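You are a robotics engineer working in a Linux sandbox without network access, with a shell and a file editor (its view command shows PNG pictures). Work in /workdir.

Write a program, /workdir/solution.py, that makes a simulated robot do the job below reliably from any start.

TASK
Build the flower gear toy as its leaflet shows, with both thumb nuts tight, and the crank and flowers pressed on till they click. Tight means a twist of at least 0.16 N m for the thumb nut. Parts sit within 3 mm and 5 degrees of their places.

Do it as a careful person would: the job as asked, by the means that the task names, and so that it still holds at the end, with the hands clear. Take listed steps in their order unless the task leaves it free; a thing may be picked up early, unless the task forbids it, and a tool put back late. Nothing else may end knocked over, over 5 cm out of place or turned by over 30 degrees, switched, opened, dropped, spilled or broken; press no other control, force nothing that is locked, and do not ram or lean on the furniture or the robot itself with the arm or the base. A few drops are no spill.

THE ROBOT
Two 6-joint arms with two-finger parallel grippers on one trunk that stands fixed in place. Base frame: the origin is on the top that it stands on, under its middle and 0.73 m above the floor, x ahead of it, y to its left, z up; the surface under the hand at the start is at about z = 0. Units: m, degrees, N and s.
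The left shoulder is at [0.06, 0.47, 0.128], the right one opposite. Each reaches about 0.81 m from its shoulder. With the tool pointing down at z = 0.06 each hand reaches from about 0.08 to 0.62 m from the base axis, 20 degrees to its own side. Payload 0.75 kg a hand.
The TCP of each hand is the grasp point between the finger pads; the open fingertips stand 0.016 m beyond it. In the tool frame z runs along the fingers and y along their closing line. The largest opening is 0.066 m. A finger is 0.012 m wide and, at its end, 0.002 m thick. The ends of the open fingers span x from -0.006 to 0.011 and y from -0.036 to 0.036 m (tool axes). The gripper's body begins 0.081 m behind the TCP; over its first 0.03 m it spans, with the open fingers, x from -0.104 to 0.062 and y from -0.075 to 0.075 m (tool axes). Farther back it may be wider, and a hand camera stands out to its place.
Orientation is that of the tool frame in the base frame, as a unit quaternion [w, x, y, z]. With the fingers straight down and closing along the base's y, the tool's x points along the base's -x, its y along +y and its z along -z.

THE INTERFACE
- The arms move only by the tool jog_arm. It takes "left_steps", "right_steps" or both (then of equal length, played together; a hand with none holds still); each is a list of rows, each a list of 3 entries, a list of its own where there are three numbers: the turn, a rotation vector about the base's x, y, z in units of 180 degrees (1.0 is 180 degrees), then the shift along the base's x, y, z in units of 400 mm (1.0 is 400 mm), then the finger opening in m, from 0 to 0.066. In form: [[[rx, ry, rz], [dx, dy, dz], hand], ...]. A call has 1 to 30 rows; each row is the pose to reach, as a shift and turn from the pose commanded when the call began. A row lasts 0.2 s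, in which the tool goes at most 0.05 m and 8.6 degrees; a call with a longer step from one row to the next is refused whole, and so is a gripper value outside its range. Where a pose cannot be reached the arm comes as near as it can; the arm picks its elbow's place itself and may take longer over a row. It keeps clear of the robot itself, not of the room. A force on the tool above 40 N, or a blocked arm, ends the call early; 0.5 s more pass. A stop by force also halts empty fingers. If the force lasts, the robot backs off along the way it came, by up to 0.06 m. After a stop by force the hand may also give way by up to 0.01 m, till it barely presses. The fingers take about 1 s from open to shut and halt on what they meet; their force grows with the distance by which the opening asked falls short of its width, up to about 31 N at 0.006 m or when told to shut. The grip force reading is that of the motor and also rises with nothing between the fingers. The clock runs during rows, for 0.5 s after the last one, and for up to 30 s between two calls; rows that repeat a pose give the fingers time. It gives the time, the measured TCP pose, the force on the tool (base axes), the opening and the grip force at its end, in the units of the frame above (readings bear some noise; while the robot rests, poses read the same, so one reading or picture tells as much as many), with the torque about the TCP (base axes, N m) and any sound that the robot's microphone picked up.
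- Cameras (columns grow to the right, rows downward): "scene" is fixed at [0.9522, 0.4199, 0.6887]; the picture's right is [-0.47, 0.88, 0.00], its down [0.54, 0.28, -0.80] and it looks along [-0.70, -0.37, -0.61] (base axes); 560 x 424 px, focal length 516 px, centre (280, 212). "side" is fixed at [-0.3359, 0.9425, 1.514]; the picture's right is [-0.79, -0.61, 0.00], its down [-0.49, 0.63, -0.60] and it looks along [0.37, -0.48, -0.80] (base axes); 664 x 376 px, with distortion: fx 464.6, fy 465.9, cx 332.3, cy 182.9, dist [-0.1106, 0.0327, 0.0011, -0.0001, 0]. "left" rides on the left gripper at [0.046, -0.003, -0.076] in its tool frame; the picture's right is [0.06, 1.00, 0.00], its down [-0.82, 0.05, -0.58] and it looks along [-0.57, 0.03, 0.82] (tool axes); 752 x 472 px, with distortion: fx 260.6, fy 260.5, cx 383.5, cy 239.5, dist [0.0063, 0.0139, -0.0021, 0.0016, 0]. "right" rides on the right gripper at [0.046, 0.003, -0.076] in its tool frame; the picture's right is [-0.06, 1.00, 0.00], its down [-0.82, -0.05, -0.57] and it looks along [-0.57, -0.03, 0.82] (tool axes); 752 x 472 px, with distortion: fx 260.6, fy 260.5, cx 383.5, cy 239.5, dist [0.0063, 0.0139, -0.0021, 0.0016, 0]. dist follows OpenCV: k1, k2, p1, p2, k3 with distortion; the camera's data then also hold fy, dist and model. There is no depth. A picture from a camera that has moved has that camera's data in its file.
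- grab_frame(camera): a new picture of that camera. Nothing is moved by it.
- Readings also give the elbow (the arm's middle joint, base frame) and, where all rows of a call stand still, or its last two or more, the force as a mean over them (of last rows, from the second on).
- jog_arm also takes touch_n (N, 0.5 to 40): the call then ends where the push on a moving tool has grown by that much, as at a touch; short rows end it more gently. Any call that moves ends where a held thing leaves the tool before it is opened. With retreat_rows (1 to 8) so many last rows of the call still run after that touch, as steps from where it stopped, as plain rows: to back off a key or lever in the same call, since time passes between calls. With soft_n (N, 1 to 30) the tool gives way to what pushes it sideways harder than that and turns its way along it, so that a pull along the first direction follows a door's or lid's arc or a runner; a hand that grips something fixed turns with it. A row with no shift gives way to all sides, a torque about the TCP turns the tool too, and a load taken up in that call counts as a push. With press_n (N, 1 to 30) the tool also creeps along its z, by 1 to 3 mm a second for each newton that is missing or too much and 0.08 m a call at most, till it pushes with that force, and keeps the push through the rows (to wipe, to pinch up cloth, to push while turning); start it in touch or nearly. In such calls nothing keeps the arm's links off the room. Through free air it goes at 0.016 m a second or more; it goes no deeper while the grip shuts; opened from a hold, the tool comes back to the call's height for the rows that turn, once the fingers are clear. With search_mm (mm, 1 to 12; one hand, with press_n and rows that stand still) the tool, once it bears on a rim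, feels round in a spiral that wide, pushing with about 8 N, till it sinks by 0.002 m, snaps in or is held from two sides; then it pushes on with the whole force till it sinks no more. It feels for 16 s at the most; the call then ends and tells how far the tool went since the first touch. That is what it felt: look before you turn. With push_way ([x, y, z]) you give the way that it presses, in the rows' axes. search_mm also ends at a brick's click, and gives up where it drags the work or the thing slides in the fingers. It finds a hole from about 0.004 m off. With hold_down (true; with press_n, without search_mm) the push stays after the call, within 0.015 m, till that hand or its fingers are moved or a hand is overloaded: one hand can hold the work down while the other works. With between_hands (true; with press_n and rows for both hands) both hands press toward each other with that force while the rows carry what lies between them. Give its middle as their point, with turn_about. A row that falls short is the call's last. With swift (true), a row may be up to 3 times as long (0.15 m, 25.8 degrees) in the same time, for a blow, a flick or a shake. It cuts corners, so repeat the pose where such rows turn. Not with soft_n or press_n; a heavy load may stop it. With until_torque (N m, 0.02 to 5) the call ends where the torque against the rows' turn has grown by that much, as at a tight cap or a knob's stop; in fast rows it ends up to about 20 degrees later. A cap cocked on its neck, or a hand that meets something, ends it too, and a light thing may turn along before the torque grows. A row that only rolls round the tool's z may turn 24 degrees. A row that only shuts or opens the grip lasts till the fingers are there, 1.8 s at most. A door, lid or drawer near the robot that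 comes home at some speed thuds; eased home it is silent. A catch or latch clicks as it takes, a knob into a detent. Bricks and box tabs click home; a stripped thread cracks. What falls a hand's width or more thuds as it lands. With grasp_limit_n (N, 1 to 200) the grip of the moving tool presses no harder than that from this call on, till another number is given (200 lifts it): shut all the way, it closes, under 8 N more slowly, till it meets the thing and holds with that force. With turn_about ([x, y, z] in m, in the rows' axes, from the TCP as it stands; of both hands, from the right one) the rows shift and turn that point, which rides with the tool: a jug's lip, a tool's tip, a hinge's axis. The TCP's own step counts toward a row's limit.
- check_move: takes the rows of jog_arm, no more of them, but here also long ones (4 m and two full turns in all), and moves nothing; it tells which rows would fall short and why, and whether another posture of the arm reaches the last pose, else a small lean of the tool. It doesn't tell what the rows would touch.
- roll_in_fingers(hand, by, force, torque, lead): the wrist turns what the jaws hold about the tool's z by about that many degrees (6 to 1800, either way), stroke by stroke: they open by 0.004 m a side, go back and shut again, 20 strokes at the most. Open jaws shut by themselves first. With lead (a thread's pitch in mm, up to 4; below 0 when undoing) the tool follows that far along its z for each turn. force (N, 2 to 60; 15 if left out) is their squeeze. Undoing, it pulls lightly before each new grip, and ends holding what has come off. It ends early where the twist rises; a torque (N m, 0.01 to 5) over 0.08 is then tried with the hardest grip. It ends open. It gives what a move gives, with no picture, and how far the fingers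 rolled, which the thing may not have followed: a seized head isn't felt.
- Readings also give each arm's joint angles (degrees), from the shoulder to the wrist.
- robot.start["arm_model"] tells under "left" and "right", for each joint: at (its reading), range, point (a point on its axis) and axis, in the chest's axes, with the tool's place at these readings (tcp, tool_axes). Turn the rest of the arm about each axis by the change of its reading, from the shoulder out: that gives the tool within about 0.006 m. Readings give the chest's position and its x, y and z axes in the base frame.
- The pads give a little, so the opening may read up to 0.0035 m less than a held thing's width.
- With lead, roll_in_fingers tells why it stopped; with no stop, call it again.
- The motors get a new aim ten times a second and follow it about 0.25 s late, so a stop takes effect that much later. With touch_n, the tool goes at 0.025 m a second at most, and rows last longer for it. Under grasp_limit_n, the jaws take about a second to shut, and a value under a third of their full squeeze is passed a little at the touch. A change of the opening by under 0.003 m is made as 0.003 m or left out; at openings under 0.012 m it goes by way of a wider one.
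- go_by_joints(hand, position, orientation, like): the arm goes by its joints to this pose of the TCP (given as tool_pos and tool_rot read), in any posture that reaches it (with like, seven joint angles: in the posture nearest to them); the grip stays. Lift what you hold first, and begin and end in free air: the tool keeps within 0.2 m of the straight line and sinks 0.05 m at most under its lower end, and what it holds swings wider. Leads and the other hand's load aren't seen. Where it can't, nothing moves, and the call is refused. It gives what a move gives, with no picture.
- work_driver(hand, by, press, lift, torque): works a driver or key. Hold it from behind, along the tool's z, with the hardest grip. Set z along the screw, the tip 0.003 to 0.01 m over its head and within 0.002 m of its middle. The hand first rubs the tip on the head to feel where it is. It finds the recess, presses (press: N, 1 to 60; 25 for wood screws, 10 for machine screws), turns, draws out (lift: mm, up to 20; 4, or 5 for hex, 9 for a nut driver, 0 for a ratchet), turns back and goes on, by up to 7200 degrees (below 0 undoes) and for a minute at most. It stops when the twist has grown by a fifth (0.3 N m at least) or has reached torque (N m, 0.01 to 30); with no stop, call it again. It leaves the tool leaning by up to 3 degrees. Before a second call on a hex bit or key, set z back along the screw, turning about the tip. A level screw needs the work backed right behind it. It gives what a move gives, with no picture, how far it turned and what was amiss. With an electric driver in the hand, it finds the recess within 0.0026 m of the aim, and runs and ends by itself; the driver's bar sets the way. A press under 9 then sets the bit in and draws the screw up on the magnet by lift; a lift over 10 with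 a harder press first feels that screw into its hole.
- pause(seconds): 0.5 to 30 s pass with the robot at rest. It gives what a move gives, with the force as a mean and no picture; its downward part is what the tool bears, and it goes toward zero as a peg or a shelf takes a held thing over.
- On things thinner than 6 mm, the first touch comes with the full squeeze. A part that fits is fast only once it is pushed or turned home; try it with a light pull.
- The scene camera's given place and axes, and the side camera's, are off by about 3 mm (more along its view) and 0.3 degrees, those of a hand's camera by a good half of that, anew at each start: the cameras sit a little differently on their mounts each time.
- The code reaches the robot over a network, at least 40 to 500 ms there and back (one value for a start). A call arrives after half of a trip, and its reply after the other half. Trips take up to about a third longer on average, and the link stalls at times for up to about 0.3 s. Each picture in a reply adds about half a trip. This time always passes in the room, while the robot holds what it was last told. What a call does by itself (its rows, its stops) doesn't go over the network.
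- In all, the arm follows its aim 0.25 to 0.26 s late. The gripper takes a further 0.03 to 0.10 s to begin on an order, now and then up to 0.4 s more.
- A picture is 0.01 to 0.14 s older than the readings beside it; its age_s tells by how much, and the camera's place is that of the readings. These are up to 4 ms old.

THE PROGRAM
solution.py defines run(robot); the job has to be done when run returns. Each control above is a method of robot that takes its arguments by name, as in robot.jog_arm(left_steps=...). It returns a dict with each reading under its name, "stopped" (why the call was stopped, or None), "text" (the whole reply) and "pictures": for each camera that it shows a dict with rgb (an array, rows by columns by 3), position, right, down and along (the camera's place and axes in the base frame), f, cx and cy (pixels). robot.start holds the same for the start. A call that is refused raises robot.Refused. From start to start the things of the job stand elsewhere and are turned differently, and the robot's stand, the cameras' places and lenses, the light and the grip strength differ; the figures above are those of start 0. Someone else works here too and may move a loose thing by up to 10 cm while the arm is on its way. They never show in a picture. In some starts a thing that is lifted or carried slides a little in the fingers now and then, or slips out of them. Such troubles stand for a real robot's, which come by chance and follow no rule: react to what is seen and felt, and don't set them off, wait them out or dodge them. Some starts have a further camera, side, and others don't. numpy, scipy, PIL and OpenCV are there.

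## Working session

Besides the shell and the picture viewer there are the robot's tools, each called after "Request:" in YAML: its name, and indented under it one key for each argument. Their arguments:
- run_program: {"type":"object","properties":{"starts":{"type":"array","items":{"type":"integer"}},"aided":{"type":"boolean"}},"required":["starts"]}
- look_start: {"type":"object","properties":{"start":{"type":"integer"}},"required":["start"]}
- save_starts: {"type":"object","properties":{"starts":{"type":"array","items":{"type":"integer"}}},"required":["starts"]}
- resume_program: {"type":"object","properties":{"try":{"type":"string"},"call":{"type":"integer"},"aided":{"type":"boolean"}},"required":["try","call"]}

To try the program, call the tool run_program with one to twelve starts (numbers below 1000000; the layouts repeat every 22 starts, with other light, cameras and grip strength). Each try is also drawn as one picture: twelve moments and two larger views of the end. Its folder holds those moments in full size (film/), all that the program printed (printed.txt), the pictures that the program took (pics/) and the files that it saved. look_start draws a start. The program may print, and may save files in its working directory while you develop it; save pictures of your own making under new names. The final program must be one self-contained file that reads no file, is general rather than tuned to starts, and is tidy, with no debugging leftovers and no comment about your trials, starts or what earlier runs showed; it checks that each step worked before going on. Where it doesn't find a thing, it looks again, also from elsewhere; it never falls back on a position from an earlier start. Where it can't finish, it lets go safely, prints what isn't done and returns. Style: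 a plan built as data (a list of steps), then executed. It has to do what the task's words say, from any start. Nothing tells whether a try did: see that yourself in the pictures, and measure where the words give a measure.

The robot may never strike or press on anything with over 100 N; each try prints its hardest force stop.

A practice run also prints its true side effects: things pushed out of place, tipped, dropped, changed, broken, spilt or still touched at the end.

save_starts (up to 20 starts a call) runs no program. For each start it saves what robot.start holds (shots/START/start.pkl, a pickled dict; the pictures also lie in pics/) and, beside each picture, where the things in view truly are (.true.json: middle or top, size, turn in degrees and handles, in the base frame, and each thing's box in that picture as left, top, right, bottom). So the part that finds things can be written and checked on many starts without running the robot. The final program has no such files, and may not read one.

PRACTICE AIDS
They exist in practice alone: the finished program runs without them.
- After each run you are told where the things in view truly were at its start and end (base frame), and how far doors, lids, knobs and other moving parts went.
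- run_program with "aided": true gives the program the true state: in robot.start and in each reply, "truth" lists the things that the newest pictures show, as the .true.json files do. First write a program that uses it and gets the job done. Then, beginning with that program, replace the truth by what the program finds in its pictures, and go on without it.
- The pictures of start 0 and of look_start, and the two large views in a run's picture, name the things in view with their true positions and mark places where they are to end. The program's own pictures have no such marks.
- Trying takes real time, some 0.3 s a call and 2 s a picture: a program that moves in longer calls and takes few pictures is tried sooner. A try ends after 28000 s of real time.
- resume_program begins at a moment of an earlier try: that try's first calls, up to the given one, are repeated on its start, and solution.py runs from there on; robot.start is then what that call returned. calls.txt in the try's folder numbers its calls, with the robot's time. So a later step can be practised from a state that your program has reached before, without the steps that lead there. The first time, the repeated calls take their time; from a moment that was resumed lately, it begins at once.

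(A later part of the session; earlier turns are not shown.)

```bash
cd /workdir; cat src/head.txt src/c_things.py src/g_parts.py
```

```text
"""Builds the flower gear toy in the order of its leaflet. The steps are listed in PLAN, at the end of the file.

The hand cameras do all the measuring: the edges of the base and the boards tell where a hand truly is, and the parts
are found by their colours and fitted by their edges. Lengths are in mm and angles in radians; a pose is a 4 x 4 matrix.
"""
from b_kin import *


# ---------------------------------------------------------------- the things' sizes (mm)

BASE_SIZE, BASE_TOP, AXLE_LINE = (320.0, 116.0), 24.0, 12.0
HOLES = {"green": -94.2, "red": -42.6, "yellow": 6.0, "blue": 51.6, "pink": 94.2}
POSTS = {"left": -140.0, "right": 140.0}
SLOT, SLOT_DEPTH = oblong(60.6, 4.8, (0, -44)), 14.0
BOARD_SIZE, BOARD_TOP = (240.0, 220.0), 17.0
STRIP_SIZE, STRIP_THICK, REST_TOP = (310.0, 30.0), 7.0, 14.0
STRIP_HOLES = [circle(7.75, (u, 0)) for u in HOLES.values()] + [circle(4.5, (u, 0)) for u in POSTS.values()]
TEETH = {"green": 14, "red": 20, "yellow": 12, "blue": 18, "pink": 10}
AXLE_LENGTH, AXLE_STORE = 34.0, [(u, -85.0, 6.0) for u in (-80.0, -40.0, 0.0, 40.0, 80.0)]
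PEGS, SIGN_STORE = [(-75, 0), (0, 0), (-75, 75), (0, 75), (70, 75)], (60.0, -75.0, 5.0)
POST_TOP, NUT_SEAT, STUD_TOP, THREAD_PITCH, THREAD_LENGTH = 37.0, 44.4, 54.5, 1.25, 7.6
HUB_TOP, SPIGOT_TOP = 49.6, 58.0
LEAFLET_SIZE, LEAFLET_LEAN = (420.0, 297.0), 26 * DEG


def round_bar(radius, bottom, top, centre=(0, 0), corners=32, start=0.0, **more):
    return Prism(circle(radius, centre, corners, start), bottom, top, **more)


def block(long, wide, bottom, top, centre=(0, 0)):
    return Prism(oblong(long, wide, centre), bottom, top)


def gear_shape(teeth):
    pitch = 1.5 * teeth
    flank = np.array([[pitch - 4.2, 2.3], [pitch - 0.2, 2.2], [pitch + 2.55, 1.1]])
    tooth = np.r_[flank * [1, -1], flank[::-1]]
    return Shape([round_bar(pitch - 3.7, 0, 10), round_bar(7, 10, 23.2), round_bar(7, 23.2, 25.6, tapers=(1, 0.66)),
                  round_bar(3.2, 25.6, 33), round_bar(3.2, 33, 34, tapers=(1, 0.76))]
                 + [Prism(tooth @ turn(Z * k * 2 * np.pi / teeth)[:2, :2].T, 0, 10) for k in range(teeth)],
                 [(circle(3.2), 0, -1)])


def bulk(*prisms):
    """A plain stand-in for a thing, to keep clear of."""
    return Shape(prisms, step=20)


# A hold: the point between the pads, the width there, the closing lines' angles, how far the fingertips pass the point,
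# the point's place along the tool's x, a turn of the closing lines about the part's x, and a cost if it is a makeshift.
Hold = namedtuple("Hold", "centre width lines reach across rise cost", defaults=(PAD[0], 0.0, 0.0))
# A kind of part: it looks the same after a turn of 1 / folds about its z. It lies still when tilted about its x by
# one of its rests, and it rights itself when let go at a tilt up to steady (None: it cannot stand).
Kind = namedtuple("Kind", "shape bulk folds holds rests steady", defaults=((), None))


def resting(shape, place, axes):
    """The pose at which a shape with these axes rests on a level place, with its middle above it."""
    return pose(np.r_[(place - axes @ shape.middle)[:2], place[2] - (shape.points @ axes[2]).min()], axes)


def flips(shape):
    """No turn, and the half turns about the three axes through a shape's middle."""
    return np.array([pose(shape.middle) @ pose(axes=turn(np.pi * axis)) @ pose(-shape.middle) for axis in (0 * Z, X, Y, Z)])


def gear_kind(teeth):
    tips = 1.5 * teeth + 2.5
    return Kind(gear_shape(teeth), bulk(round_bar(tips, 0, 10, corners=16), round_bar(7, 10, 25, corners=12), round_bar(3.2, 25, 34, corners=8)),
                teeth, [Hold((0, 0, 17.5), 14.0, (0, np.pi / teeth), 5.0), Hold((0, 0, 5), 2 * tips, (0,), 3.5)],
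                (np.pi / 2 + np.arctan2(tips - 3.5, 23.5),), 38 * DEG)


GEARS = {colour: gear_kind(teeth) for colour, teeth in TEETH.items()}
FLOWER = Kind(Shape([round_bar(7.4, 0, 9.5), round_bar(9, 9.5, 18.7, corners=6), round_bar(6.5, 18.7, 21.3, tapers=(1, 0.84), white=True)]
                    + [round_bar(6, 9.5, 18.7, centre, 20) for centre in circle(10.8, corners=6)], [(circle(3.4), 0, -1)]),
              bulk(round_bar(7.4, 0, 9.5, corners=12), round_bar(17.6, 9.5, 18.7, corners=6), round_bar(6, 18.7, 22, corners=8)), 6,
              [Hold((0, 0, 14.1), 30.5, (30 * DEG,), 5.0), Hold((0, 0, 14.1), 33.4, (0,), 5.0), Hold((0, 0, 3), 14.8, (0, 30 * DEG), 2.0)],
              (90 * DEG, 180 * DEG), 0.0)
CRANK_PRISMS = [round_bar(7.5, 0, 9), round_bar(9.5, 9, 18), block(21.1, 9.6, 11, 18, (10.55, 0)),
                round_bar(5.5, 18, 36, (16.4, 0), white=True)]
CRANK = Kind(Shape(CRANK_PRISMS, [(circle(3.4), 0, -1)]), bulk(*CRANK_PRISMS), 1,
             [Hold((16.4, 0, 27), 11.0, np.arange(12) * 30 * DEG, reach) for reach in (4.0, 2.0, 0.5)]
             + [Hold((0, 0, 13.5), 19.0, (90 * DEG, -90 * DEG), 4.0)],
             (90 * DEG, -90 * DEG))
NUT_PRISMS = [round_bar(7, 0, 3), round_bar(14, 3, 13, corners=12, start=15 * DEG)]
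NUT = Kind(Shape(NUT_PRISMS, [(circle(4), 0, -1), (circle(4), 13, 1)]), bulk(*NUT_PRISMS), 12,
           [Hold((0, 0, 8), 27.0, (0,), 4.0, 0.5), Hold((0, 0, 6), 27.0, (0,), 2.0, 0.5),
            Hold((0, 0, 6.5), 13.0, (90 * DEG, -90 * DEG), -1.0, rise=90 * DEG)], (90 * DEG, 180 * DEG), 0.0)
NUT_FLIP = pose((0, 0, 16), turn(X * np.pi))
AXLE = Kind(Shape([round_bar(3, 0, 0.6, tapers=(0.8, 1)), round_bar(3, 0.6, 33.4), round_bar(3, 33.4, 34, tapers=(1, 0.8))], step=0.7),
            bulk(round_bar(3, 0, 34, corners=8)), 24, [Hold((0, 0, 23), 6.0, (0,), 5.0), Hold((0, 0, 25), 6.0, (0,), -1.0, cost=6.0)])
SIGN = Kind(Shape([block(60, 4, 0, 42)]), bulk(block(60, 4, 0, 42)), 1,
            [Hold((24.5, 0, 32), 4.0, (90 * DEG, -90 * DEG), 6.0), Hold((0, 0, 30), 60.0, (0, np.pi), -2.3, cost=10.0)])
STRIP = Kind(Shape([block(*STRIP_SIZE, 0, STRIP_THICK)], [(hole, STRIP_THICK, 1) for hole in STRIP_HOLES], step=2),
             bulk(block(*STRIP_SIZE, 0, STRIP_THICK)), 1, [Hold((0, 0, 4), 30.0, (90 * DEG, -90 * DEG), reach) for reach in (4.0, 2.0)])

SCENERY = {
    "base": bulk(block(*BASE_SIZE, 0, BASE_TOP), *[round_bar(radius, BASE_TOP, top, (u, AXLE_LINE), 12) for u in POSTS.values()
                                                   for radius, top in ((8, POST_TOP), (4, STUD_TOP))]),
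    "gear board": bulk(block(*BOARD_SIZE, 0, BOARD_TOP)),
    "flower board": bulk(block(*BOARD_SIZE, 0, BOARD_TOP), *[round_bar(2.8, BOARD_TOP, 24, peg, 8) for peg in PEGS]),
    "strip": bulk(block(*STRIP_SIZE, REST_TOP, REST_TOP + STRIP_THICK)),
}
REST = bulk(block(248, 50, 0, 3), *[block(12, 50, 3, REST_TOP, (u, 0)) for u in (-118, 118)])
LEAFLET = bulk(block(LEAFLET_SIZE[0] + 6, 40, -20, LEAFLET_SIZE[1], (0, 17)))
ROBOT_FEET = bulk(round_bar(48, 0, 90, corners=12), round_bar(25, 90, 900, corners=8),
                  *[round_bar(*tier, shoulder_of(hand)[:2], 12, tapers=(1, taper)) for hand in SIDE
                    for *tier, taper in ((122, 0, 60, 1), (122, 60, 98, 0.64), (62, 98, 160, 1))])
from f_arm import *
from scipy import ndimage
from scipy.spatial import ConvexHull


# ---------------------------------------------------------------- finding the parts

# Bands of hue (from, to) with their least saturation, and whether the colour may burn out to white.
TINTS = {"red": ([(-5, 13, 0.42)], False), "pink": ([(-40, -5, 0.09)], True), "green": ([(90, 150, 0.18)], False),
         "blue": ([(205, 232, 0.3)], False), "yellow": ([(43, 68, 0.22), (37, 62, 0.58)], True)}


def table_white(view, survey):
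    """The colour of the bare table, scaled to a green of one; None if too little of it is in view."""
    grid = np.stack(np.meshgrid(np.arange(120, 440, 8.0), np.arange(-520, 520, 8.0), [0.0]), -1).reshape(-1, 3)
    hidden = view.blind.copy()
    for name in survey.known:
        view.paint(hidden, placed(survey.frame(name), SCENERY[name].corners[0] * [1.06, 1.25, 1]))
    grid = grid[view.shows(grid, hidden)]
    if len(grid) < 100:
        return None
    colours = sampled(view.rgb, view.pixels(grid)[None])[0] + 1.0
    return np.median(colours / colours[:, 1:2], 0)


def tinted(view, tint, white, with_glare=False):
    """The mask of the pixels that have this tint."""
    if not view.masks:
        hue, saturation, value = cv2.split(cv2.cvtColor(np.float32(view.rgb / white / 255), cv2.COLOR_RGB2HSV))
        for name, (bands, _) in TINTS.items():
            mask = np.any([((hue - low) % 360 < high - low) & (saturation > least) for low, high, least in bands], 0)
            mask = (mask & (value > 0.16) & (view.blind == 0)).astype(np.uint8)
            view.masks[name] = cv2.morphologyEx(mask, cv2.MORPH_OPEN, np.ones((2, 2)))
    if with_glare and TINTS[tint][1]:
        return view.masks[tint] | ((view.rgb.min(2) > 205) & (view.blind == 0))
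    return view.masks[tint]


def clearance(points, solids, enough=15.0):
    """The least distance of the points from the table and the solids, counted up to enough; below 0 inside."""
    least = min(points[:, 2].min(), enough)
    for shape, frame in solids:
        local, margin = placed(inverse(frame), points), max(least, 0)
        local = local[((local > shape.low - margin) & (local < shape.high + margin)).all(1)]
        if len(local):
            least = min(least, -shape.depths(local).max())
    return float(least)


def part_edges(view, shape, frame, reach, screens=()):
    """Matches the edges of a shape that no screen (shape, frame) hides. Gives the match and the shape's points."""
    points, ways, outer = shape.edges(placed(inverse(frame), view.eye))
    world = placed(frame, points)
    for other, place in screens:
        if len(world):
            into = inverse(place)
            clear = other.first_hit(placed(into, view.eye), placed(into, world)) > 0.99
            points, ways, outer, world = points[clear], ways[clear], outer[clear], world[clear]
    edges = Edges(view, view.rgb, world, ways @ frame[:3, :3].T, reach, least=5.0)
    edges.outer = outer
    return edges, points


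def belief(frame, about, spreads):
    """The information on a frame that may shift and turn by these spreads at another frame, in that one's axes."""
    carry = np.kron(np.eye(2), about[:3, :3].T)
    carry[:3, 3:] = -about[:3, :3].T @ cross_matrix(about[:3, 3] - frame[:3, 3])
    return carry.T @ np.diag(1 / np.square(spreads)) @ carry


def refine(shape, frame, views, reach, screens=(), prior=np.diag([0.01] * 3 + [4.0] * 3)):
    """Fits a shape's edges in the pictures, from a pose near the right one."""
    start = frame
    for reach in shrinking(reach):
        matches = [part_edges(view, shape, frame, reach, screens) for view in views]
        for _ in range(3):
            information, pull = prior.copy(), prior @ twist_between(frame, start)
            for edges, points in matches:
                gaps, slope, at = edges.misfit(placed(frame, points))
                rows = twist_slope(slope, at, frame[:3, 3])
                weights = np.minimum(edges.strength / 25, 1) * np.where(edges.outer, 1, 0.5)
                weighted = rows.T * robust_weights(gaps, reach / 2.5) * weights[edges.found]
                information += weighted @ rows
                pull += weighted @ gaps
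            frame = nudged(frame, np.linalg.solve(information, pull))
    return frame


def support(shape, frame, views, screens=()):
    """How much of a shape's edges the pictures show in their places, and how much they should."""
    matched = total = 0.0
    for view in views:
        edges, _ = part_edges(view, shape, frame, 2, screens)
        weights = np.where(edges.outer, 1, 0.5)
        matched += (weights * edges.found * np.exp(-0.5 * (edges.offsets / 0.6) ** 2) * np.minimum(edges.strength / 15, 1)).sum()
        total += (weights * edges.open).sum()
    return np.array([matched, total])


def agreement(shape, frame, views, screens=()):
    matched, total = support(shape, frame, views, screens)
    return matched / (total + 10)


def best_fit(shape, frames, views, screens):
    """The one of these poses that the pictures agree with best, and how well."""
    return max(((frame, agreement(shape, frame, views, screens)) for frame in frames), key=lambda result: result[1])


def tip_shift(view, frame, way):
    """How far along a way the tip of a held axle shows beside its supposed place; 0 if it does not show."""
    points, ways, outer = AXLE.shape.edges(placed(inverse(frame), view.eye))
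    tip, shifts, scores = outer & (ways[:, 2] == 0) & (points[:, 2] < 2), np.arange(-7, 7.1, 0.2), []
    darkness = view.rgb @ np.float32([-1, -0.6, 0])
    for shift in shifts:
        edges = Edges(view, darkness, placed(frame, points[tip]) + shift * way, ways[tip] @ frame[:3, :3].T, 2, least=2.0)
        scores.append((edges.found * np.exp(-0.5 * (edges.offsets / 0.8) ** 2) * np.minimum(edges.strength / 6, 1)).sum())
    best = np.argmax(scores * np.exp(-0.5 * (shifts / 6) ** 2))
    log("  tip", "%.1f %.2f" % (shifts[best], scores[best] / max(tip.sum(), 1)), tip.sum())  #dbg
    return shifts[best] if scores[best] > 0.4 * max(tip.sum(), 5) else 0.0


def prominence(shape, frame, shifts, view):
    """How well a shape's silhouette shows in a picture, for many shifts of it."""
    points, ways, outer = shape.edges(placed(inverse(frame), view.eye))
    some = np.flatnonzero(outer)[np.linspace(0, outer.sum() - 1, 36).astype(int)]
    points, ways = placed(frame, points[some]), ways[some] @ frame[:3, :3].T
    across = 1.4 * unit(np.cross(points - view.eye, ways))
    one, other = (view.pixels(shifts[:, None] + points + side * across) for side in (-1, 1))
    steps = np.abs(np.float32(sampled(view.rgb, one)) - sampled(view.rgb, other)).sum(2)
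    return np.where(sampled(view.blind, one, cv2.INTER_NEAREST, 1), 0.2, np.minimum(steps / 30, 1)).mean(1)


def coloured_spots(views, masks, base):
    """Places over the table or the base where the pictures agree on a coloured patch, the best first."""
    grid = np.stack(np.meshgrid(np.arange(70, 570, 4.0), np.arange(-610, 610, 4.0), [10.0, 20.0, 30.0], indexing="ij"), -1)
    grid[(np.abs(placed(inverse(base), grid)[..., :2]) < np.array(BASE_SIZE) / 2).all(-1), 2] += BASE_TOP
    hits, seen = np.zeros((2,) + grid.shape[:3])
    for view, mask in zip(views, masks):
        at = view.pixels(grid.reshape(len(grid), -1, 3))
        weight = (200 / np.linalg.norm(grid - view.eye, axis=-1)) ** 2
        hits += weight * sampled(mask, at, cv2.INTER_NEAREST).reshape(weight.shape)
        seen += weight * (sampled(view.blind, at, cv2.INTER_NEAREST, 1) == 0).reshape(weight.shape)
    votes = ndimage.uniform_filter(hits / (seen + 0.15), (5, 5, 1))
    peaks = (votes == ndimage.maximum_filter(votes, (9, 9, 5))) & (votes > 0.18)
    return list(grid[peaks][np.argsort(-votes[peaks])])


def patch_at(view, mask, spot, radius):
    """The outline (pixels) of the coloured patch at a spot, and which of its corners are its own."""
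    sight = turn_onto(Z, unit(spot - view.eye))
    near, core = np.zeros((2,) + mask.shape, np.uint8)
    view.paint(near, spot + lifted(circle(radius + 12), 0) @ sight.T)
    view.paint(core, spot + lifted(circle(0.6 * radius), 0) @ sight.T)
    count, labels = cv2.connectedComponents(mask & near)
    sizes = np.bincount(labels[core > 0], minlength=count + 1)[1:]
    if sizes.max() < 15:
        return np.zeros((0, 2)), np.zeros(0, bool)
    patch = np.isin(labels, 1 + np.flatnonzero(sizes > 0.15 * sizes.max()))
    hull = cv2.convexHull(np.argwhere(patch)[:, ::-1].astype(np.int32))[:, 0]
    return hull, cv2.dilate(view.blind | (1 - near), np.ones((5, 5)))[hull[:, 1], hull[:, 0]] == 0


def tangent_planes(views, masks, spot, radius):
    """Planes through the eyes that touch the coloured patch: outward normals, and distances from the spot."""
    planes = [np.zeros((0, 4))]
    for view, mask in zip(views, masks):
        hull, own = patch_at(view, mask, spot, radius)
        if len(hull):
            sight, ways = turn_onto(Z, unit(spot - view.eye)), circle(1.0, corners=12)
            rays = view.rays(hull) @ sight
            reach = rays[:, :2] / rays[:, 2:] @ ways.T
            normals = (unit(np.c_[ways, -reach.max(0)]) @ sight.T)[own[reach.argmax(0)]]
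            planes.append(np.c_[normals, normals @ (view.eye - spot)])
    return np.concatenate(planes)


def attitudes(count, spins):
    """Turns that point z evenly all round, upright first, each with these spins about z."""
    heights = np.linspace(1, -1, count)
    azimuths = np.arange(count) * np.pi * (3 - np.sqrt(5))
    return Rotation.from_euler("ZYZ", [(azimuth, np.arccos(height), spin - azimuth)
                                       for azimuth, height in zip(azimuths, heights) for spin in spins]).as_matrix()


def coloured_hull(shape):
    points = np.concatenate([corners for corners, white in zip(shape.corners, shape.white) if not white])
    return points[ConvexHull(points).vertices]


def likely_poses(kind, planes, spot, floors, count):
    """Poses of a part that fit the patch's tangent planes and reach down to one of the floors (heights)."""
    shape, normals = kind.shape, planes[:, :3]
    points = coloured_hull(shape) - shape.middle
    turns = attitudes(240, np.arange(0, 2 * np.pi / kind.folds - 1e-6, 20 * DEG))
    left = planes[:, 3] - np.concatenate([(normals @ some @ points.T).max(2) for some in np.array_split(turns, 12)])
    weights = np.ones_like(left)
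    for _ in range(5):
        weighted = normals.T * weights[:, None]
        shifts = np.linalg.solve(weighted @ normals + 0.01 * np.eye(3), weighted @ left[..., None])[..., 0]
        misses = left - shifts @ normals.T
        weights = 1 / (1 + (misses / np.where(misses < 0, 1.0, 2.0)) ** 2)
    lowest = spot[2] + shifts[:, 2] + (turns[:, 2] @ (kind.bulk.points - shape.middle).T).min(1)
    costs = (np.log1p(misses ** 2) * np.where(misses < 0, 0.6, 1)).sum(1)
    costs += 4 * np.log1p(np.abs(lowest[:, None] - floors).min(1) ** 2 / 9)
    poses, best = [], 0
    while len(poses) < count:
        poses.append(pose(spot + shifts[best] - turns[best] @ shape.middle, turns[best]))
        alike = turns[:, :, 2] @ turns[best, :, 2] > np.cos(24 * DEG)
        costs[alike & ((turns[:, :, 0] @ turns[best, :, 0] > 0.7) | (kind.folds > 1))] = np.inf
        best = np.argmin(costs)
    return poses


def best_spin(kind, frame, views, screens):
    spins = np.arange(6 if kind.folds > 1 else 1) * 2 * np.pi / kind.folds / 6
    return best_fit(kind.shape, [frame @ flat_pose(0, 0, spin) for spin in spins], views, screens)[0]


def merit(kind, frame, views, planes, spot, solids):
    """How well a pose explains the pictures: by the edges, by the patch's outline, and by resting on something."""
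    misses = planes[:, 3] - ((placed(frame, coloured_hull(kind.shape)) - spot) @ planes[:, :3].T).max(0)
    outline = np.mean(1 / (1 + (misses / np.where(misses < 0, 3.0, 2.0)) ** 2))
    gap = clearance(placed(frame, np.r_[kind.shape.points, kind.shape.edge_points]), solids)
    return agreement(kind.shape, frame, views, solids) * outline ** 0.5 / (1 + (max(abs(gap) - 1.5, 0) / 5) ** 2)


def recognise(kind, views, masks, spot, floors, solids, thorough):
    """The best pose of a part at a spot, with its merit."""
    planes = tangent_planes(views, masks, spot, kind.shape.radius)
    if len(planes) < 10:
        return 0.0, None
    results = []
    for guess in likely_poses(kind, planes, spot, floors, 20 if thorough else 5):
        for reach in (4, 7) if thorough else (4,):
            frame = refine(kind.shape, best_spin(kind, guess, views[:2], solids), views[:3], reach, solids)
            frame = refine(kind.shape, best_spin(kind, frame, views[:2], solids), views, 3, solids)
            results.append((merit(kind, frame, views, planes, spot, solids), frame))
    worth, frame = max(results, key=lambda result: result[0])
    if kind is NUT:
        twins = frame, refine(NUT.shape, frame @ NUT_FLIP, views, 2, solids)
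        frame = max(twins, key=lambda twin: support(NUT.shape, twin, views, solids) @ (1, -0.35))
    return worth, frame


def find_leaflet(views, solids):
    """The leaflet's pose (the middle of its foot, z up its face), by the brightness within its rim."""
    wide, lean = LEAFLET_SIZE[0] / 2, pose(axes=turn(-X * LEAFLET_LEAN))
    foot = np.arange(10 - wide, wide, 20)[:, None] * X
    rising = np.arange(10, 130, 12)[:, None] * lean[:3, 2]
    inner, outer = (np.r_[foot + beside, rising + half * X, rising - half * X]
                    for beside, half in ((4 * lean[:3, 2], wide - 4), (-4 * Y, wide + 4)))
    best = flat_pose(480, 0, -90 * DEG)
    for spans in ((0, 81, 12 * DEG), (210, 3, 0), (12, 6, 2 * DEG)):
        axes = [np.arange(-span, span + step / 2, step) for span, step in zip(spans, (3, 3, 0.5 * DEG))]
        frames = best @ np.array([flat_pose(*guess) for guess in np.stack(np.meshgrid(*axes), -1).reshape(-1, 3)])
        points = np.r_[inner, outer] @ frames[:, :3, :3].transpose(0, 2, 1) + frames[:, None, :3, 3]
        contrast = np.zeros(len(frames))
        for view in views:
            hidden, at = view.blind.copy(), view.pixels(points)
            for shape, frame in solids:
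                view.paint(hidden, placed(frame, shape.corners[0]))
            shown = sampled(cv2.dilate(hidden, np.ones((5, 5))), at, cv2.INTER_NEAREST, 1) == 0
            inside, outside = np.split(np.where(shown, np.log(sampled(view.rgb, at).min(2) + 10.0), np.nan), 2, 1)
            contrast += np.nansum(np.clip(inside - outside, -0.3, 0.3), 1)
        best = frames[np.argmax(contrast)]
    return best @ lean
```

```bash
cd /workdir; cat src/h_bench.py src/i_plan.py
```

```text
from g_parts import *
from copy import copy


# ---------------------------------------------------------------- what stands on the table

class Trouble(Exception):
    """Something that was tried did not work."""


class Part:
    """A part of the toy. Its pose is kept in the frame of the fixture that it sits in, if any."""

    def __init__(self, survey, name, kind, tint=None):
        self.survey, self.name, self.kind, self.tint = survey, name, kind, tint
        self.anchor = self.local = self.lost_at = None
        self.fast, self.failed = False, []

    def put(self, local, anchor=None):
        self.local, self.anchor = local, anchor

    def lose(self):
        self.lost_at, self.local, self.anchor = self.frame, None, None

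    def leave(self, frame):
        self.put(*self.survey.pinned(frame, ("gear board", "flower board")))

    @property
    def frame(self):
        return self.survey.frame(self.anchor) @ self.local if self.anchor else self.local

    @property
    def middle(self):
        return placed(self.frame, self.kind.shape.middle)

    @property
    def slim(self):
        """Whether it shows too little of itself between the fingers to be measured there."""
        return self.kind is AXLE or self.kind is SIGN


SOCKETS = {id(AXLE): [("gear board", place) for place in AXLE_STORE] + [("base", (u, AXLE_LINE, 10)) for u in HOLES.values()],
           id(SIGN): [("flower board", SIGN_STORE), ("base", (*SLOT.mean(0), BASE_TOP - SLOT_DEPTH))]}


class Bench:
    """The fixtures and parts as last seen."""

    def __init__(self):
        self.survey = Survey()
        kinds = ([(f"{colour} axle", AXLE, None) for colour in HOLES] + [(f"{colour} gear", GEARS[colour], colour) for colour in HOLES]
                 + [(f"{colour} flower", FLOWER, colour) for colour in HOLES if colour != "green"]
                 + [(f"{side} nut", NUT, "yellow") for side in POSTS]
                 + [("crank", CRANK, "green"), ("sign", SIGN, None), ("strip", STRIP, None)])
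        self.parts = {name: Part(self.survey, name, kind, tint) for name, kind, tint in kinds}
        self.others = {"robot": (ROBOT_FEET, np.eye(4))}
        self.whites = {hand: [] for hand in SIDE}

    def seen_parts(self, *but):
        return [part for part in self.parts.values() if part.local is not None and part not in but]

    def fixtures(self):
        return [(SCENERY[name], self.survey.frame(name)) for name in sorted(self.survey.known - {"strip"})]

    def solids(self, *but):
        return self.fixtures() + list(self.others.values()) + [(part.kind.bulk, part.frame) for part in self.seen_parts(*but)]

    def near(self, place, reach, *but):
        return [(shape, frame) for shape, frame in self.solids(*but) if -shape.depths(placed(inverse(frame), [place]))[0] < reach]

    def floors(self, place, reach):
        """The heights of the table and of the flat tops within reach of a place."""
        return [0.0] + [FIXTURES[name].top for name in self.survey.known
                        if (np.abs(placed(inverse(self.survey.frame(name)), place)[:2]) < np.array(FIXTURES[name].size) / 2 + reach).all()]

    def covered(self, view):
        """Where the fingers or the parts hide the fixtures in a picture."""
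        hidden = np.zeros_like(view.blind)
        for part in self.seen_parts():
            for corners in part.kind.bulk.corners if part.anchor != "strip" else ():
                view.paint(hidden, placed(part.frame, corners))
        return view.blind | cv2.dilate(hidden, np.ones((7, 7)))

    def masks(self, views, tint, with_glare=False):
        """The patches of this tint that no known part accounts for."""
        masks = []
        for view in views:
            taken = np.zeros_like(view.blind)
            for part in self.seen_parts():
                for corners in part.kind.bulk.corners if part.tint == tint else ():
                    view.paint(taken, placed(part.frame, corners))
            white = np.median(self.whites[view.hand] or [np.ones(3)], 0)
            masks.append(tinted(view, tint, white, with_glare) & (1 - cv2.dilate(taken, np.ones((3, 3)))))
        return masks

    def identify(self, parts, views, spot, thorough=False):
        """Which of these parts (of one tint) lies at a spot: the merit, the part and its pose."""
        around = spot + lifted(circle(12, corners=4), 0)
        views = sorted((view for view in views if view.shows(around).all()), key=lambda view: length(view.eye - spot))[:4]
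        if len(views) < 2:
            return 0.0, None, None
        masks, floors, solids = self.masks(views, parts[0].tint, True), self.floors(spot, 20), self.near(spot, 50)
        if BASE_TOP in floors:
            floors += [placed(part.frame, part.kind.bulk.corners[0])[:, 2].max() for part in self.seen_parts() if part.anchor == "base"]
        kinds = {id(part.kind): part for part in reversed(parts)}
        results = [(*recognise(part.kind, views, masks, spot, floors, solids, thorough), part) for part in kinds.values()]
        worth, frame, part = max(results, key=lambda result: result[0])
        return worth, part, frame

    def uncluttered(self, view):
        """A copy of a picture that is blind to the known parts and to the fixtures' rims."""
        view, (whole, tops) = copy(view), np.zeros((2,) + view.blind.shape, np.uint8)
        for shape, frame in self.fixtures():
            view.paint(whole, placed(frame, shape.corners[0]))
            view.paint(tops, placed(frame, shape.corners[0][4:]))
        view.blind = self.covered(view) | cv2.dilate(whole, np.ones((5, 5))) & (1 - cv2.erode(tops, np.ones((5, 5))))
        return view

    def search(self, part, views, spot, span):
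        """The best pose of a slim part that stands, lies or sticks in a hole near a spot, and how well the pictures agree."""
        shape, views, spot = part.kind.shape, [self.uncluttered(view) for view in views], spot * [1, 1, 0]
        steps, yaws = np.arange(-span, span + 1, 2.0), np.arange(0, np.pi, 3 / shape.radius)
        shifts = np.array([(x, y, max(self.floors(spot + (x, y, 0), 0))) for x in steps for y in steps])
        finds = []
        for yaw, tilt in [(yaw, np.pi / 2) for yaw in yaws] + [(yaw, 0) for yaw in yaws[yaws < 2 * np.pi / part.kind.folds]]:
            frame = resting(shape, spot, turn(Z * yaw) @ turn(X * tilt))
            scores = sum(prominence(shape, frame, shifts, view) for view in views).reshape(len(steps), -1)
            finds += [(scores.flat[peak], shifted(frame, shifts[peak])) for peak in np.flatnonzero(scores == ndimage.maximum_filter(scores, 7))]
        guesses = [frame for _, frame in sorted(finds, key=lambda find: -find[0])[:12]]
        sockets = [self.survey.frame(name) @ pose(place) for name, place in SOCKETS[id(part.kind)]]
        guesses += [frame for frame in sockets if length((frame[:3, 3] - spot)[:2]) < 1.5 * span]
        screens = self.near(spot, span + 60)
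        fits = [refine(shape, guess, views, 5, screens) for guess in guesses]
        self.dbg = sorted([(round(agreement(shape, f, views, screens), 2), placed(f, shape.middle).round(), round(angle_between(f[:3, 2], Z) / DEG)) for f in fits], key=lambda r: -r[0])  #dbg
        return best_fit(shape, fits, views, screens)


# ---------------------------------------------------------------- a hand at work

CRUISE, BACK_OFF = 150.0, 30.0


def backed(tool, distance=BACK_OFF):
    return shifted(tool, -distance * tool[:3, 2])


def parked(hand):
    return pose((230, 340 * SIDE[hand], 210), hanging(0))


class Hand(Arm):
    def __init__(self, robot, hand, bench):
        super().__init__(robot, hand, bench.survey)
        self.bench = bench
        self.held = self.in_hand = self.leg = self.seat = None

    def take(self, reply):
        super().take(reply)
        self.carry()

    def carry(self):
        if getattr(self, "held", None):
            self.held.put(self.tool @ self.in_hand)

    def look(self):
        """A picture, placed by the fixtures in it."""
        view = super().look()
        self.survey.advance(view)
        self.survey.hide_fingers(view)
        self.carry()
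        blind = self.bench.covered(view)
        view.fits = self.survey.locate(view, sorted(self.survey.known), blind)
        if view.fits.get("base") is False:
            self.survey.doubt("base", 4.0, 1 * DEG)
            view.fits.update(self.survey.locate(view, ["base"], blind))
            log("  base again", view.fits)  #dbg
        self.carry()
        log("  look", self.robot.n - 1, {n[:6]: ok for n, ok in view.fits.items()}, round(getattr(view, "surprise", -1), 1))  #dbg
        return view

    def line(self, end, step=30.0, start=None):
        """The joints' path along a straight line of the tool, or None where it can't be reached."""
        start = self.tool if start is None else start
        twist = twist_between(start, end)
        count = int(max(length(twist[:3]) / step, length(twist[3:]) / (6 * DEG))) + 1
        path = [self.joints_for(nudged(start, twist * (k + 1) / count)) for k in range(count)]
        return path if all((margins(joints) > -3 * DEG).all() for joints in path) else None

    def slide(self, *stations, step=5.0, grip=None):
        """Goes through these poses in straight lines."""
        lines = [self.line(end, step, start) for start, end in zip((self.tool,) + stations, stations)]
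        if not all(lines):
            raise Trouble("a place is out of reach")
        self.move(sum(lines, []), grip)

    def move(self, path, grip=None):
        stopped = self.follow(path, grip)
        if stopped:
            self.reset_aim()
            raise Trouble(f"the {self.hand} arm was stopped: {stopped}")

    def nodding(self, joints, depths):
        """The joints' path that lowers the tool by these depths with the shoulder alone."""
        lever = length((forward(self.hand, joints)[0][:3, 3] - shoulder_of(self.hand))[:2])
        return [joints + np.eye(6)[1] * depth / lever for depth in depths]

    def dip(self, end, beyond):
        """Goes down to a pose, and beyond it by the shoulder alone, so that what is met is not scraped sideways."""
        path = self.line(end, 2.0)
        if not path:
            raise Trouble("a place is out of reach")
        self.move(path + self.nodding(path[-1], np.arange(beyond, 0, -1.7)[::-1]))

    def back_off(self):
        """Draws the hand back, or up if it holds something; at the end of its reach the shoulder lifts it."""
        end = shifted(self.tool, BACK_OFF * Z) if self.held else backed(self.tool)
        self.move(self.line(end, 6.0) or self.nodding(self.joints, np.linspace(-6, -BACK_OFF, 5)))

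    def body(self, width):
        """Points of the hand and of what it holds, in the tool's axes."""
        points = hand_points(width)
        return np.r_[points, placed(self.in_hand, self.held.kind.bulk.points)] if self.held else points

    def overhead(self, tool):
        """The tool's pose as near to the cruising height as its reach allows."""
        inward = unit((shoulder_of(self.hand) - tool[:3, 3]) * [1, 1, 0])
        for rise in np.linspace(max(CRUISE - tool[2, 3], 0), 0, 5):
            for back in np.linspace(0, 0.6 * rise, 4):
                above = shifted(tool, rise * Z + back * inward)
                if (margins(self.joints_for(above)) > 4 * DEG).all():
                    return above
        return tool

    def routes(self, end):
        """Paths of the joints to a pose: straight if that is short, up and across, or by way of a drawn-in posture."""
        twist = twist_between(self.tool, end)
        if length(twist[:3]) < 130 and length(twist[3:]) < 50 * DEG and self.line(end):
            yield self.line(end)
        above = self.overhead(end)
        up, down = self.line(self.overhead(self.tool)) or [self.joints], self.line(end, start=above)
        if down:
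            first, last, home = up[-1], self.joints_for(above), self.joints_for(parked(self.hand))
            drawn_in = [np.r_[joints[0], home[1:5], joints[5]] for joints in (first, last)]
            for stops in ([last], [drawn_in[0], last], [drawn_in[1], last], drawn_in + [last],
                          [drawn_in[0], np.r_[last[0], home[1:5], first[5]], drawn_in[1], last]):
                yield up + [joints for a, b in zip([first] + stops, stops) for joints in joint_path(self.hand, a, b)] + down

    def travel(self, end, grip=None):
        """Goes to a pose by the first route that is free. The grip changes only in an empty hand."""
        grip = None if self.held else grip
        solids, body = self.bench.solids(self.held), self.body(max(self.width, grip or 0))

        def room(joints):
            return clearance(placed(self.survey.tool(self.hand, joints), body), solids)

        at_ends = min(room(self.joints), clearance(placed(end, body), solids)) - 1
        for needed in (min(at_ends, 10.0), min(at_ends, 3.0)):
            for path in self.routes(end):
                if all(room(a + share * (b - a)) > needed for a, b in zip([self.joints] + path, path) for share in (0.5, 1)):
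                    return self.move(path, grip)
        raise Trouble("there is no free way to a place")

    def squeeze(self, grip, **options):
        self.send([self.aim], grip, **options)

    def study(self, view, part, spreads, reach, about=None, slips=(np.eye(4),)):
        """The part's pose by one more picture, from the known one after any of these slips, and how well the picture agrees."""
        screens, about = self.bench.near(part.middle, 50, part), pose(part.middle) if about is None else about
        starts = [about @ slip @ inverse(about) @ part.frame for slip in slips]
        return best_fit(part.kind.shape, [refine(part.kind.shape, start, [view], reach, screens, belief(start, about, spreads))
                                          for start in starts], [view], screens)
from h_bench import *


# ---------------------------------------------------------------- choosing grips, and places to change them

Grip = namedtuple("Grip", "tool hold cost")
Leg = namedtuple("Leg", "hand grip start end opening last")
PITCHES = np.r_[np.arange(-170, 181, 10), 45, -45, 135, -135] * DEG
STEEPEST, HOVER, SHOULDER_ROOM = 57 * DEG, 45.0, 97.0
SPARE_PLACES = ((165, 0), (150, 190), (150, -190), (310, 290), (310, -320))


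def spins(count):
    return np.array([flat_pose(0, 0, k * 2 * np.pi / count) for k in range(count)])


def grips_of(kind, known={}):
    """The poses of the tool, in the part's frame, at which only the pads touch the part."""
    if id(kind) not in known:
        known[id(kind)] = []
        for rank, hold in enumerate(kind.holds):
            points = hand_points(hold.width + 2)
            for line in hold.lines if hold.width < OPEN - 5 else ():
                for pitch in PITCHES:
                    axes = turn(X * hold.rise) @ hanging(line - np.pi / 2, pitch)
                    tool = pose(hold.centre - axes @ (hold.across, 0, PAD[2] - hold.reach), axes)
                    if all(kind.shape.depths(placed(backed(tool, back), points)).max() < -0.3 for back in (0, 8, 16)):
                        known[id(kind)].append(Grip(tool, hold, 0.5 * rank + hold.cost))
    return known[id(kind)]


def shoulder_gap(hand, joints):
    """How far the gripper's body is from the shoulder by the readings, which is what the robot guards itself by."""
    return np.linalg.norm(placed(forward(hand, joints)[0], BODY_SKIN) - shoulder_of(hand), axis=1).min()


def ease(hand, offsets, tools, leaning):
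    """A cost for each of many poses of the tool: for its lean, joints near their ends and a stretched elbow; infinite out of reach."""
    tilts = np.arccos(np.clip(-tools[..., 2, 2], -1, 1))
    costs, fair = np.full(tilts.shape, np.inf), (tilts < STEEPEST) & (np.abs(tools[..., 2, 1]) < 0.6)
    there = tools[fair]
    before, above = there.copy(), there.copy()
    before[:, :3, 3] -= BACK_OFF * there[:, :3, 2]
    above[:, 2, 3] += HOVER
    joints = backward(hand, np.array([there, before, above])) - offsets
    spare = margins(joints).min(0) / DEG
    cost = (np.square(np.maximum(16 - spare, 0) / 12).sum(1) + 0.15 * joints[0, :, 5] ** 2 + 3 * there[:, 2, 1] ** 2
            + leaning * (tilts[fair] / (30 * DEG)) ** 2 + np.square(np.maximum(50 - joints[..., 2].min(0) / DEG, 0) / 14))
    costs[fair] = np.where((spare > 1).all(1) & (joints[..., 2].min(0) > 25 * DEG), cost, np.inf)
    return costs


class Planner:
    """Finds the cheapest chain of carries that brings a part to one of its goal poses."""

    def __init__(self, bench, part, goals=None, fitters=SIDE, leaning=1.0, leg_cost=4.0):
        self.bench, self.part, self.kind, self.leg_cost = bench, part, part.kind, leg_cost
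        self.grips, self.solids = grips_of(part.kind), bench.solids(part)
        self.goals, self.fitters, self.leaning = goals, fitters, leaning

    def spare_places(self):
        """Free level places near the handy ones."""
        radius = self.kind.shape.radius + 12
        disc = lifted(np.r_[circle(radius, corners=16), circle(radius * 0.6, corners=12), circle(radius * 0.25, corners=4)], 0)
        shifts = sorted(((x, y, 0) for x in range(-75, 76, 15) for y in range(-105, 106, 15)), key=length)
        for handy in SPARE_PLACES:
            for place in np.array(shifts, float) + np.r_[handy, 0]:
                place[2] = max(self.bench.floors(place, -radius))
                if place[2] <= BOARD_TOP and clearance(disc + place + 5 * Z, self.solids) > 4.5 and not any(
                        length((part.middle - place)[:2]) < radius + part.kind.shape.radius + 10
                        for part in self.bench.seen_parts(self.part) if part.kind is not STRIP):
                    yield place
                    break

    def stops(self):
        """Ways to lay the part down: the poses to let go at, the poses that it may then be taken from."""
        headings = spins(12)[:, :3, :3]
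        for place in self.spare_places():
            if self.kind.steady is not None:
                standing = [resting(self.kind.shape, place, axes) for axes in spins(24)[:, :3, :3]]
                leaning = [resting(self.kind.shape, place, axes @ turn(X * tilt)) for axes in headings
                           for tilt in (self.kind.steady, -self.kind.steady) if tilt]
                yield standing + leaning, standing
            for rest in self.kind.rests:
                for axes in headings:
                    lying = resting(self.kind.shape, place, axes @ turn(X * rest)) @ spins(2 - self.kind.folds % 2)
                    yield lying, lying

    def table(self, frames, leaning=1.0, hands=SIDE):
        """The costs by pose of the part, hand and grip."""
        tools = np.array(frames)[:, None] @ np.array([grip.tool for grip in self.grips])
        return np.stack([ease(hand, self.bench.survey.offsets(hand), tools, leaning) + (0 if hand in hands else np.inf)
                         for hand in SIDE], 1)

    def poor_sight(self):
        """The costs by goal and grip for fingers that hide the base's ends or, leaning back, the part."""
        axes = self.goals[:, None, :3, :3] @ np.array([grip.tool[:3, :3] for grip in self.grips])
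        return 1.5 * (axes[..., 1] @ self.bench.survey.frame("base")[:3, 1]) ** 4 + 4 * np.maximum(axes[..., 2, 0], 0)

    def room(self, hand, tool, width, gaps):
        """The widest opening at which the hand has room at this pose, and a cost for how little that is."""
        _, joints, _ = forward(hand, backward(hand, tool))
        forearm = joints[2] + np.linspace(0, 1, 8)[:, None] * (joints[4] - joints[2])
        if clearance(forearm, self.solids, 50) < 45:
            return width, np.inf
        crowding = 0.7 * max(0, *[SHOULDER_ROOM - shoulder_gap(hand, self.bench.survey.joints_for(hand, at)) for at in (tool, backed(tool))])
        results = []
        for gap in gaps:
            points = hand_points(min(width + 2 * gap, OPEN))
            points = np.concatenate([placed(at, points) for at in (tool, backed(tool, 10), backed(tool), shifted(tool, 20 * Z))])
            free = clearance(points, self.solids, 5.0)
            cost = 0.15 * max(4 - free, 0) ** 2 + 2 * max(1.2 - free, 0) ** 2 + 0.3 * (gaps[0] - gap) + crowding
            results.append((cost if free > -0.3 else np.inf, min(width + 2 * gap, OPEN)))
            if free >= 3:
                break
        return min(results)[::-1]

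    def chain(self, stops, limit=np.inf):
        """The first carry of the cheapest chain by way of these stops."""
        ends = flips(self.kind.shape)[:2 if self.kind is AXLE else 1, None]
        takes = [np.concatenate(self.part.frame @ ends @ spins(self.kind.folds))] + [taken for _, taken in stops]
        leaves = [left for left, _ in stops] + [self.goals]
        frames = [np.concatenate(group) for group in (takes, leaves)]
        taken_from, left_at = (np.repeat(np.arange(len(group)) + first, [len(poses) for poses in group])
                               for group, first in ((takes, 0), (leaves, 1)))
        costs = [self.table(frames[0]) + [grip.cost for grip in self.grips] + self.leg_cost,
                 np.concatenate([self.table(left) for left in leaves[:-1]] + [self.table(self.goals, self.leaning, self.fitters)])]
        costs[1][-len(self.goals):] += self.poor_sight()[:, None]
        tools = frames[0][taken_from == 0][:, None] @ np.array([grip.tool for grip in self.grips])
        for tool in self.part.failed:
            alike = (np.abs(tools - tool)[..., :3, :3].max((2, 3)) < 0.3) & (np.abs(tools - tool)[..., :3, 3].max(2) < 8)
            costs[0][taken_from == 0] += 3.0 * alike[:, None]
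        openings = {}
        for _ in range(1500):
            picks, places = (np.minimum.reduceat(cost, np.flatnonzero(np.diff(np.r_[-1, stop]))) for cost, stop
                             in zip(costs, (taken_from, left_at)))
            to_go = np.r_[np.full(len(picks), np.inf), 0]
            for _ in range(5):
                to_go[:-1] = (picks + (places + to_go[1:, None, None]).min(0)).min((1, 2))
            if to_go[0] >= limit:
                return None
            onward, stop, steps = places + to_go[1:, None, None], 0, []
            while stop < len(picks):
                hand, grip = np.unravel_index(np.argmin(picks[stop] + onward.min(0)), picks.shape[1:])
                following = 1 + np.argmin(onward[:, hand, grip])
                for end, (stops_of, here) in enumerate(((taken_from, stop), (left_at, following))):
                    steps.append((end, np.argmin(np.where(stops_of == here, costs[end][:, hand, grip], np.inf)), hand, grip))
                stop = following
            unchecked = [step for step in steps if step not in openings]
            for end, row, hand, grip in unchecked:
                openings[end, row, hand, grip], cost = self.room(list(SIDE)[hand], frames[end][row] @ self.grips[grip].tool,
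                                                                 self.grips[grip].hold.width, (4.0, 2.5) if end else (6.5, 4.5, 3.0))
                costs[end][row, hand, grip] += cost
            if not unchecked:
                (_, start, hand, grip), (_, end, _, _) = steps[:2]
                log("  plan %.1f" % to_go[0], len(steps) // 2, "legs, checks", len(openings))  #dbg
                return Leg(list(SIDE)[hand], self.grips[grip], frames[0][start], frames[1][end],
                           (openings[steps[0]], openings[steps[1]]), len(steps) == 2)
        return None

    def way_down(self, hand, grip):
        """Where a hand can lay down what it holds by this grip, and its opening there; None if nowhere."""
        frames = np.array([frame for left, _ in self.stops() for frame in left]).reshape(-1, 4, 4)
        costs = ease(hand, self.bench.survey.offsets(hand), frames @ grip.tool, 1.0)
        for index in np.argsort(costs)[:np.isfinite(costs).sum()]:
            opening, cost = self.room(hand, frames[index] @ grip.tool, grip.hold.width, (4.0, 2.5))
            if cost < 3:
                return frames[index], opening
        return None

    def first_leg(self):
        """Where no chain leads to a goal, the part is carried to a free place as it lies, to come to rest anew."""
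        leg = self.chain([], 2 * self.leg_cost) or self.chain(list(self.stops()))
        if leg:
            return leg
        self.goals = np.array([resting(self.kind.shape, place, axes @ self.part.frame[:3, :3])
                               for place in self.spare_places() for axes in spins(12)[:, :3, :3]])
        self.fitters, self.leaning = SIDE, 1.0
        leg = self.chain([])
        return leg and leg._replace(last=False)
```

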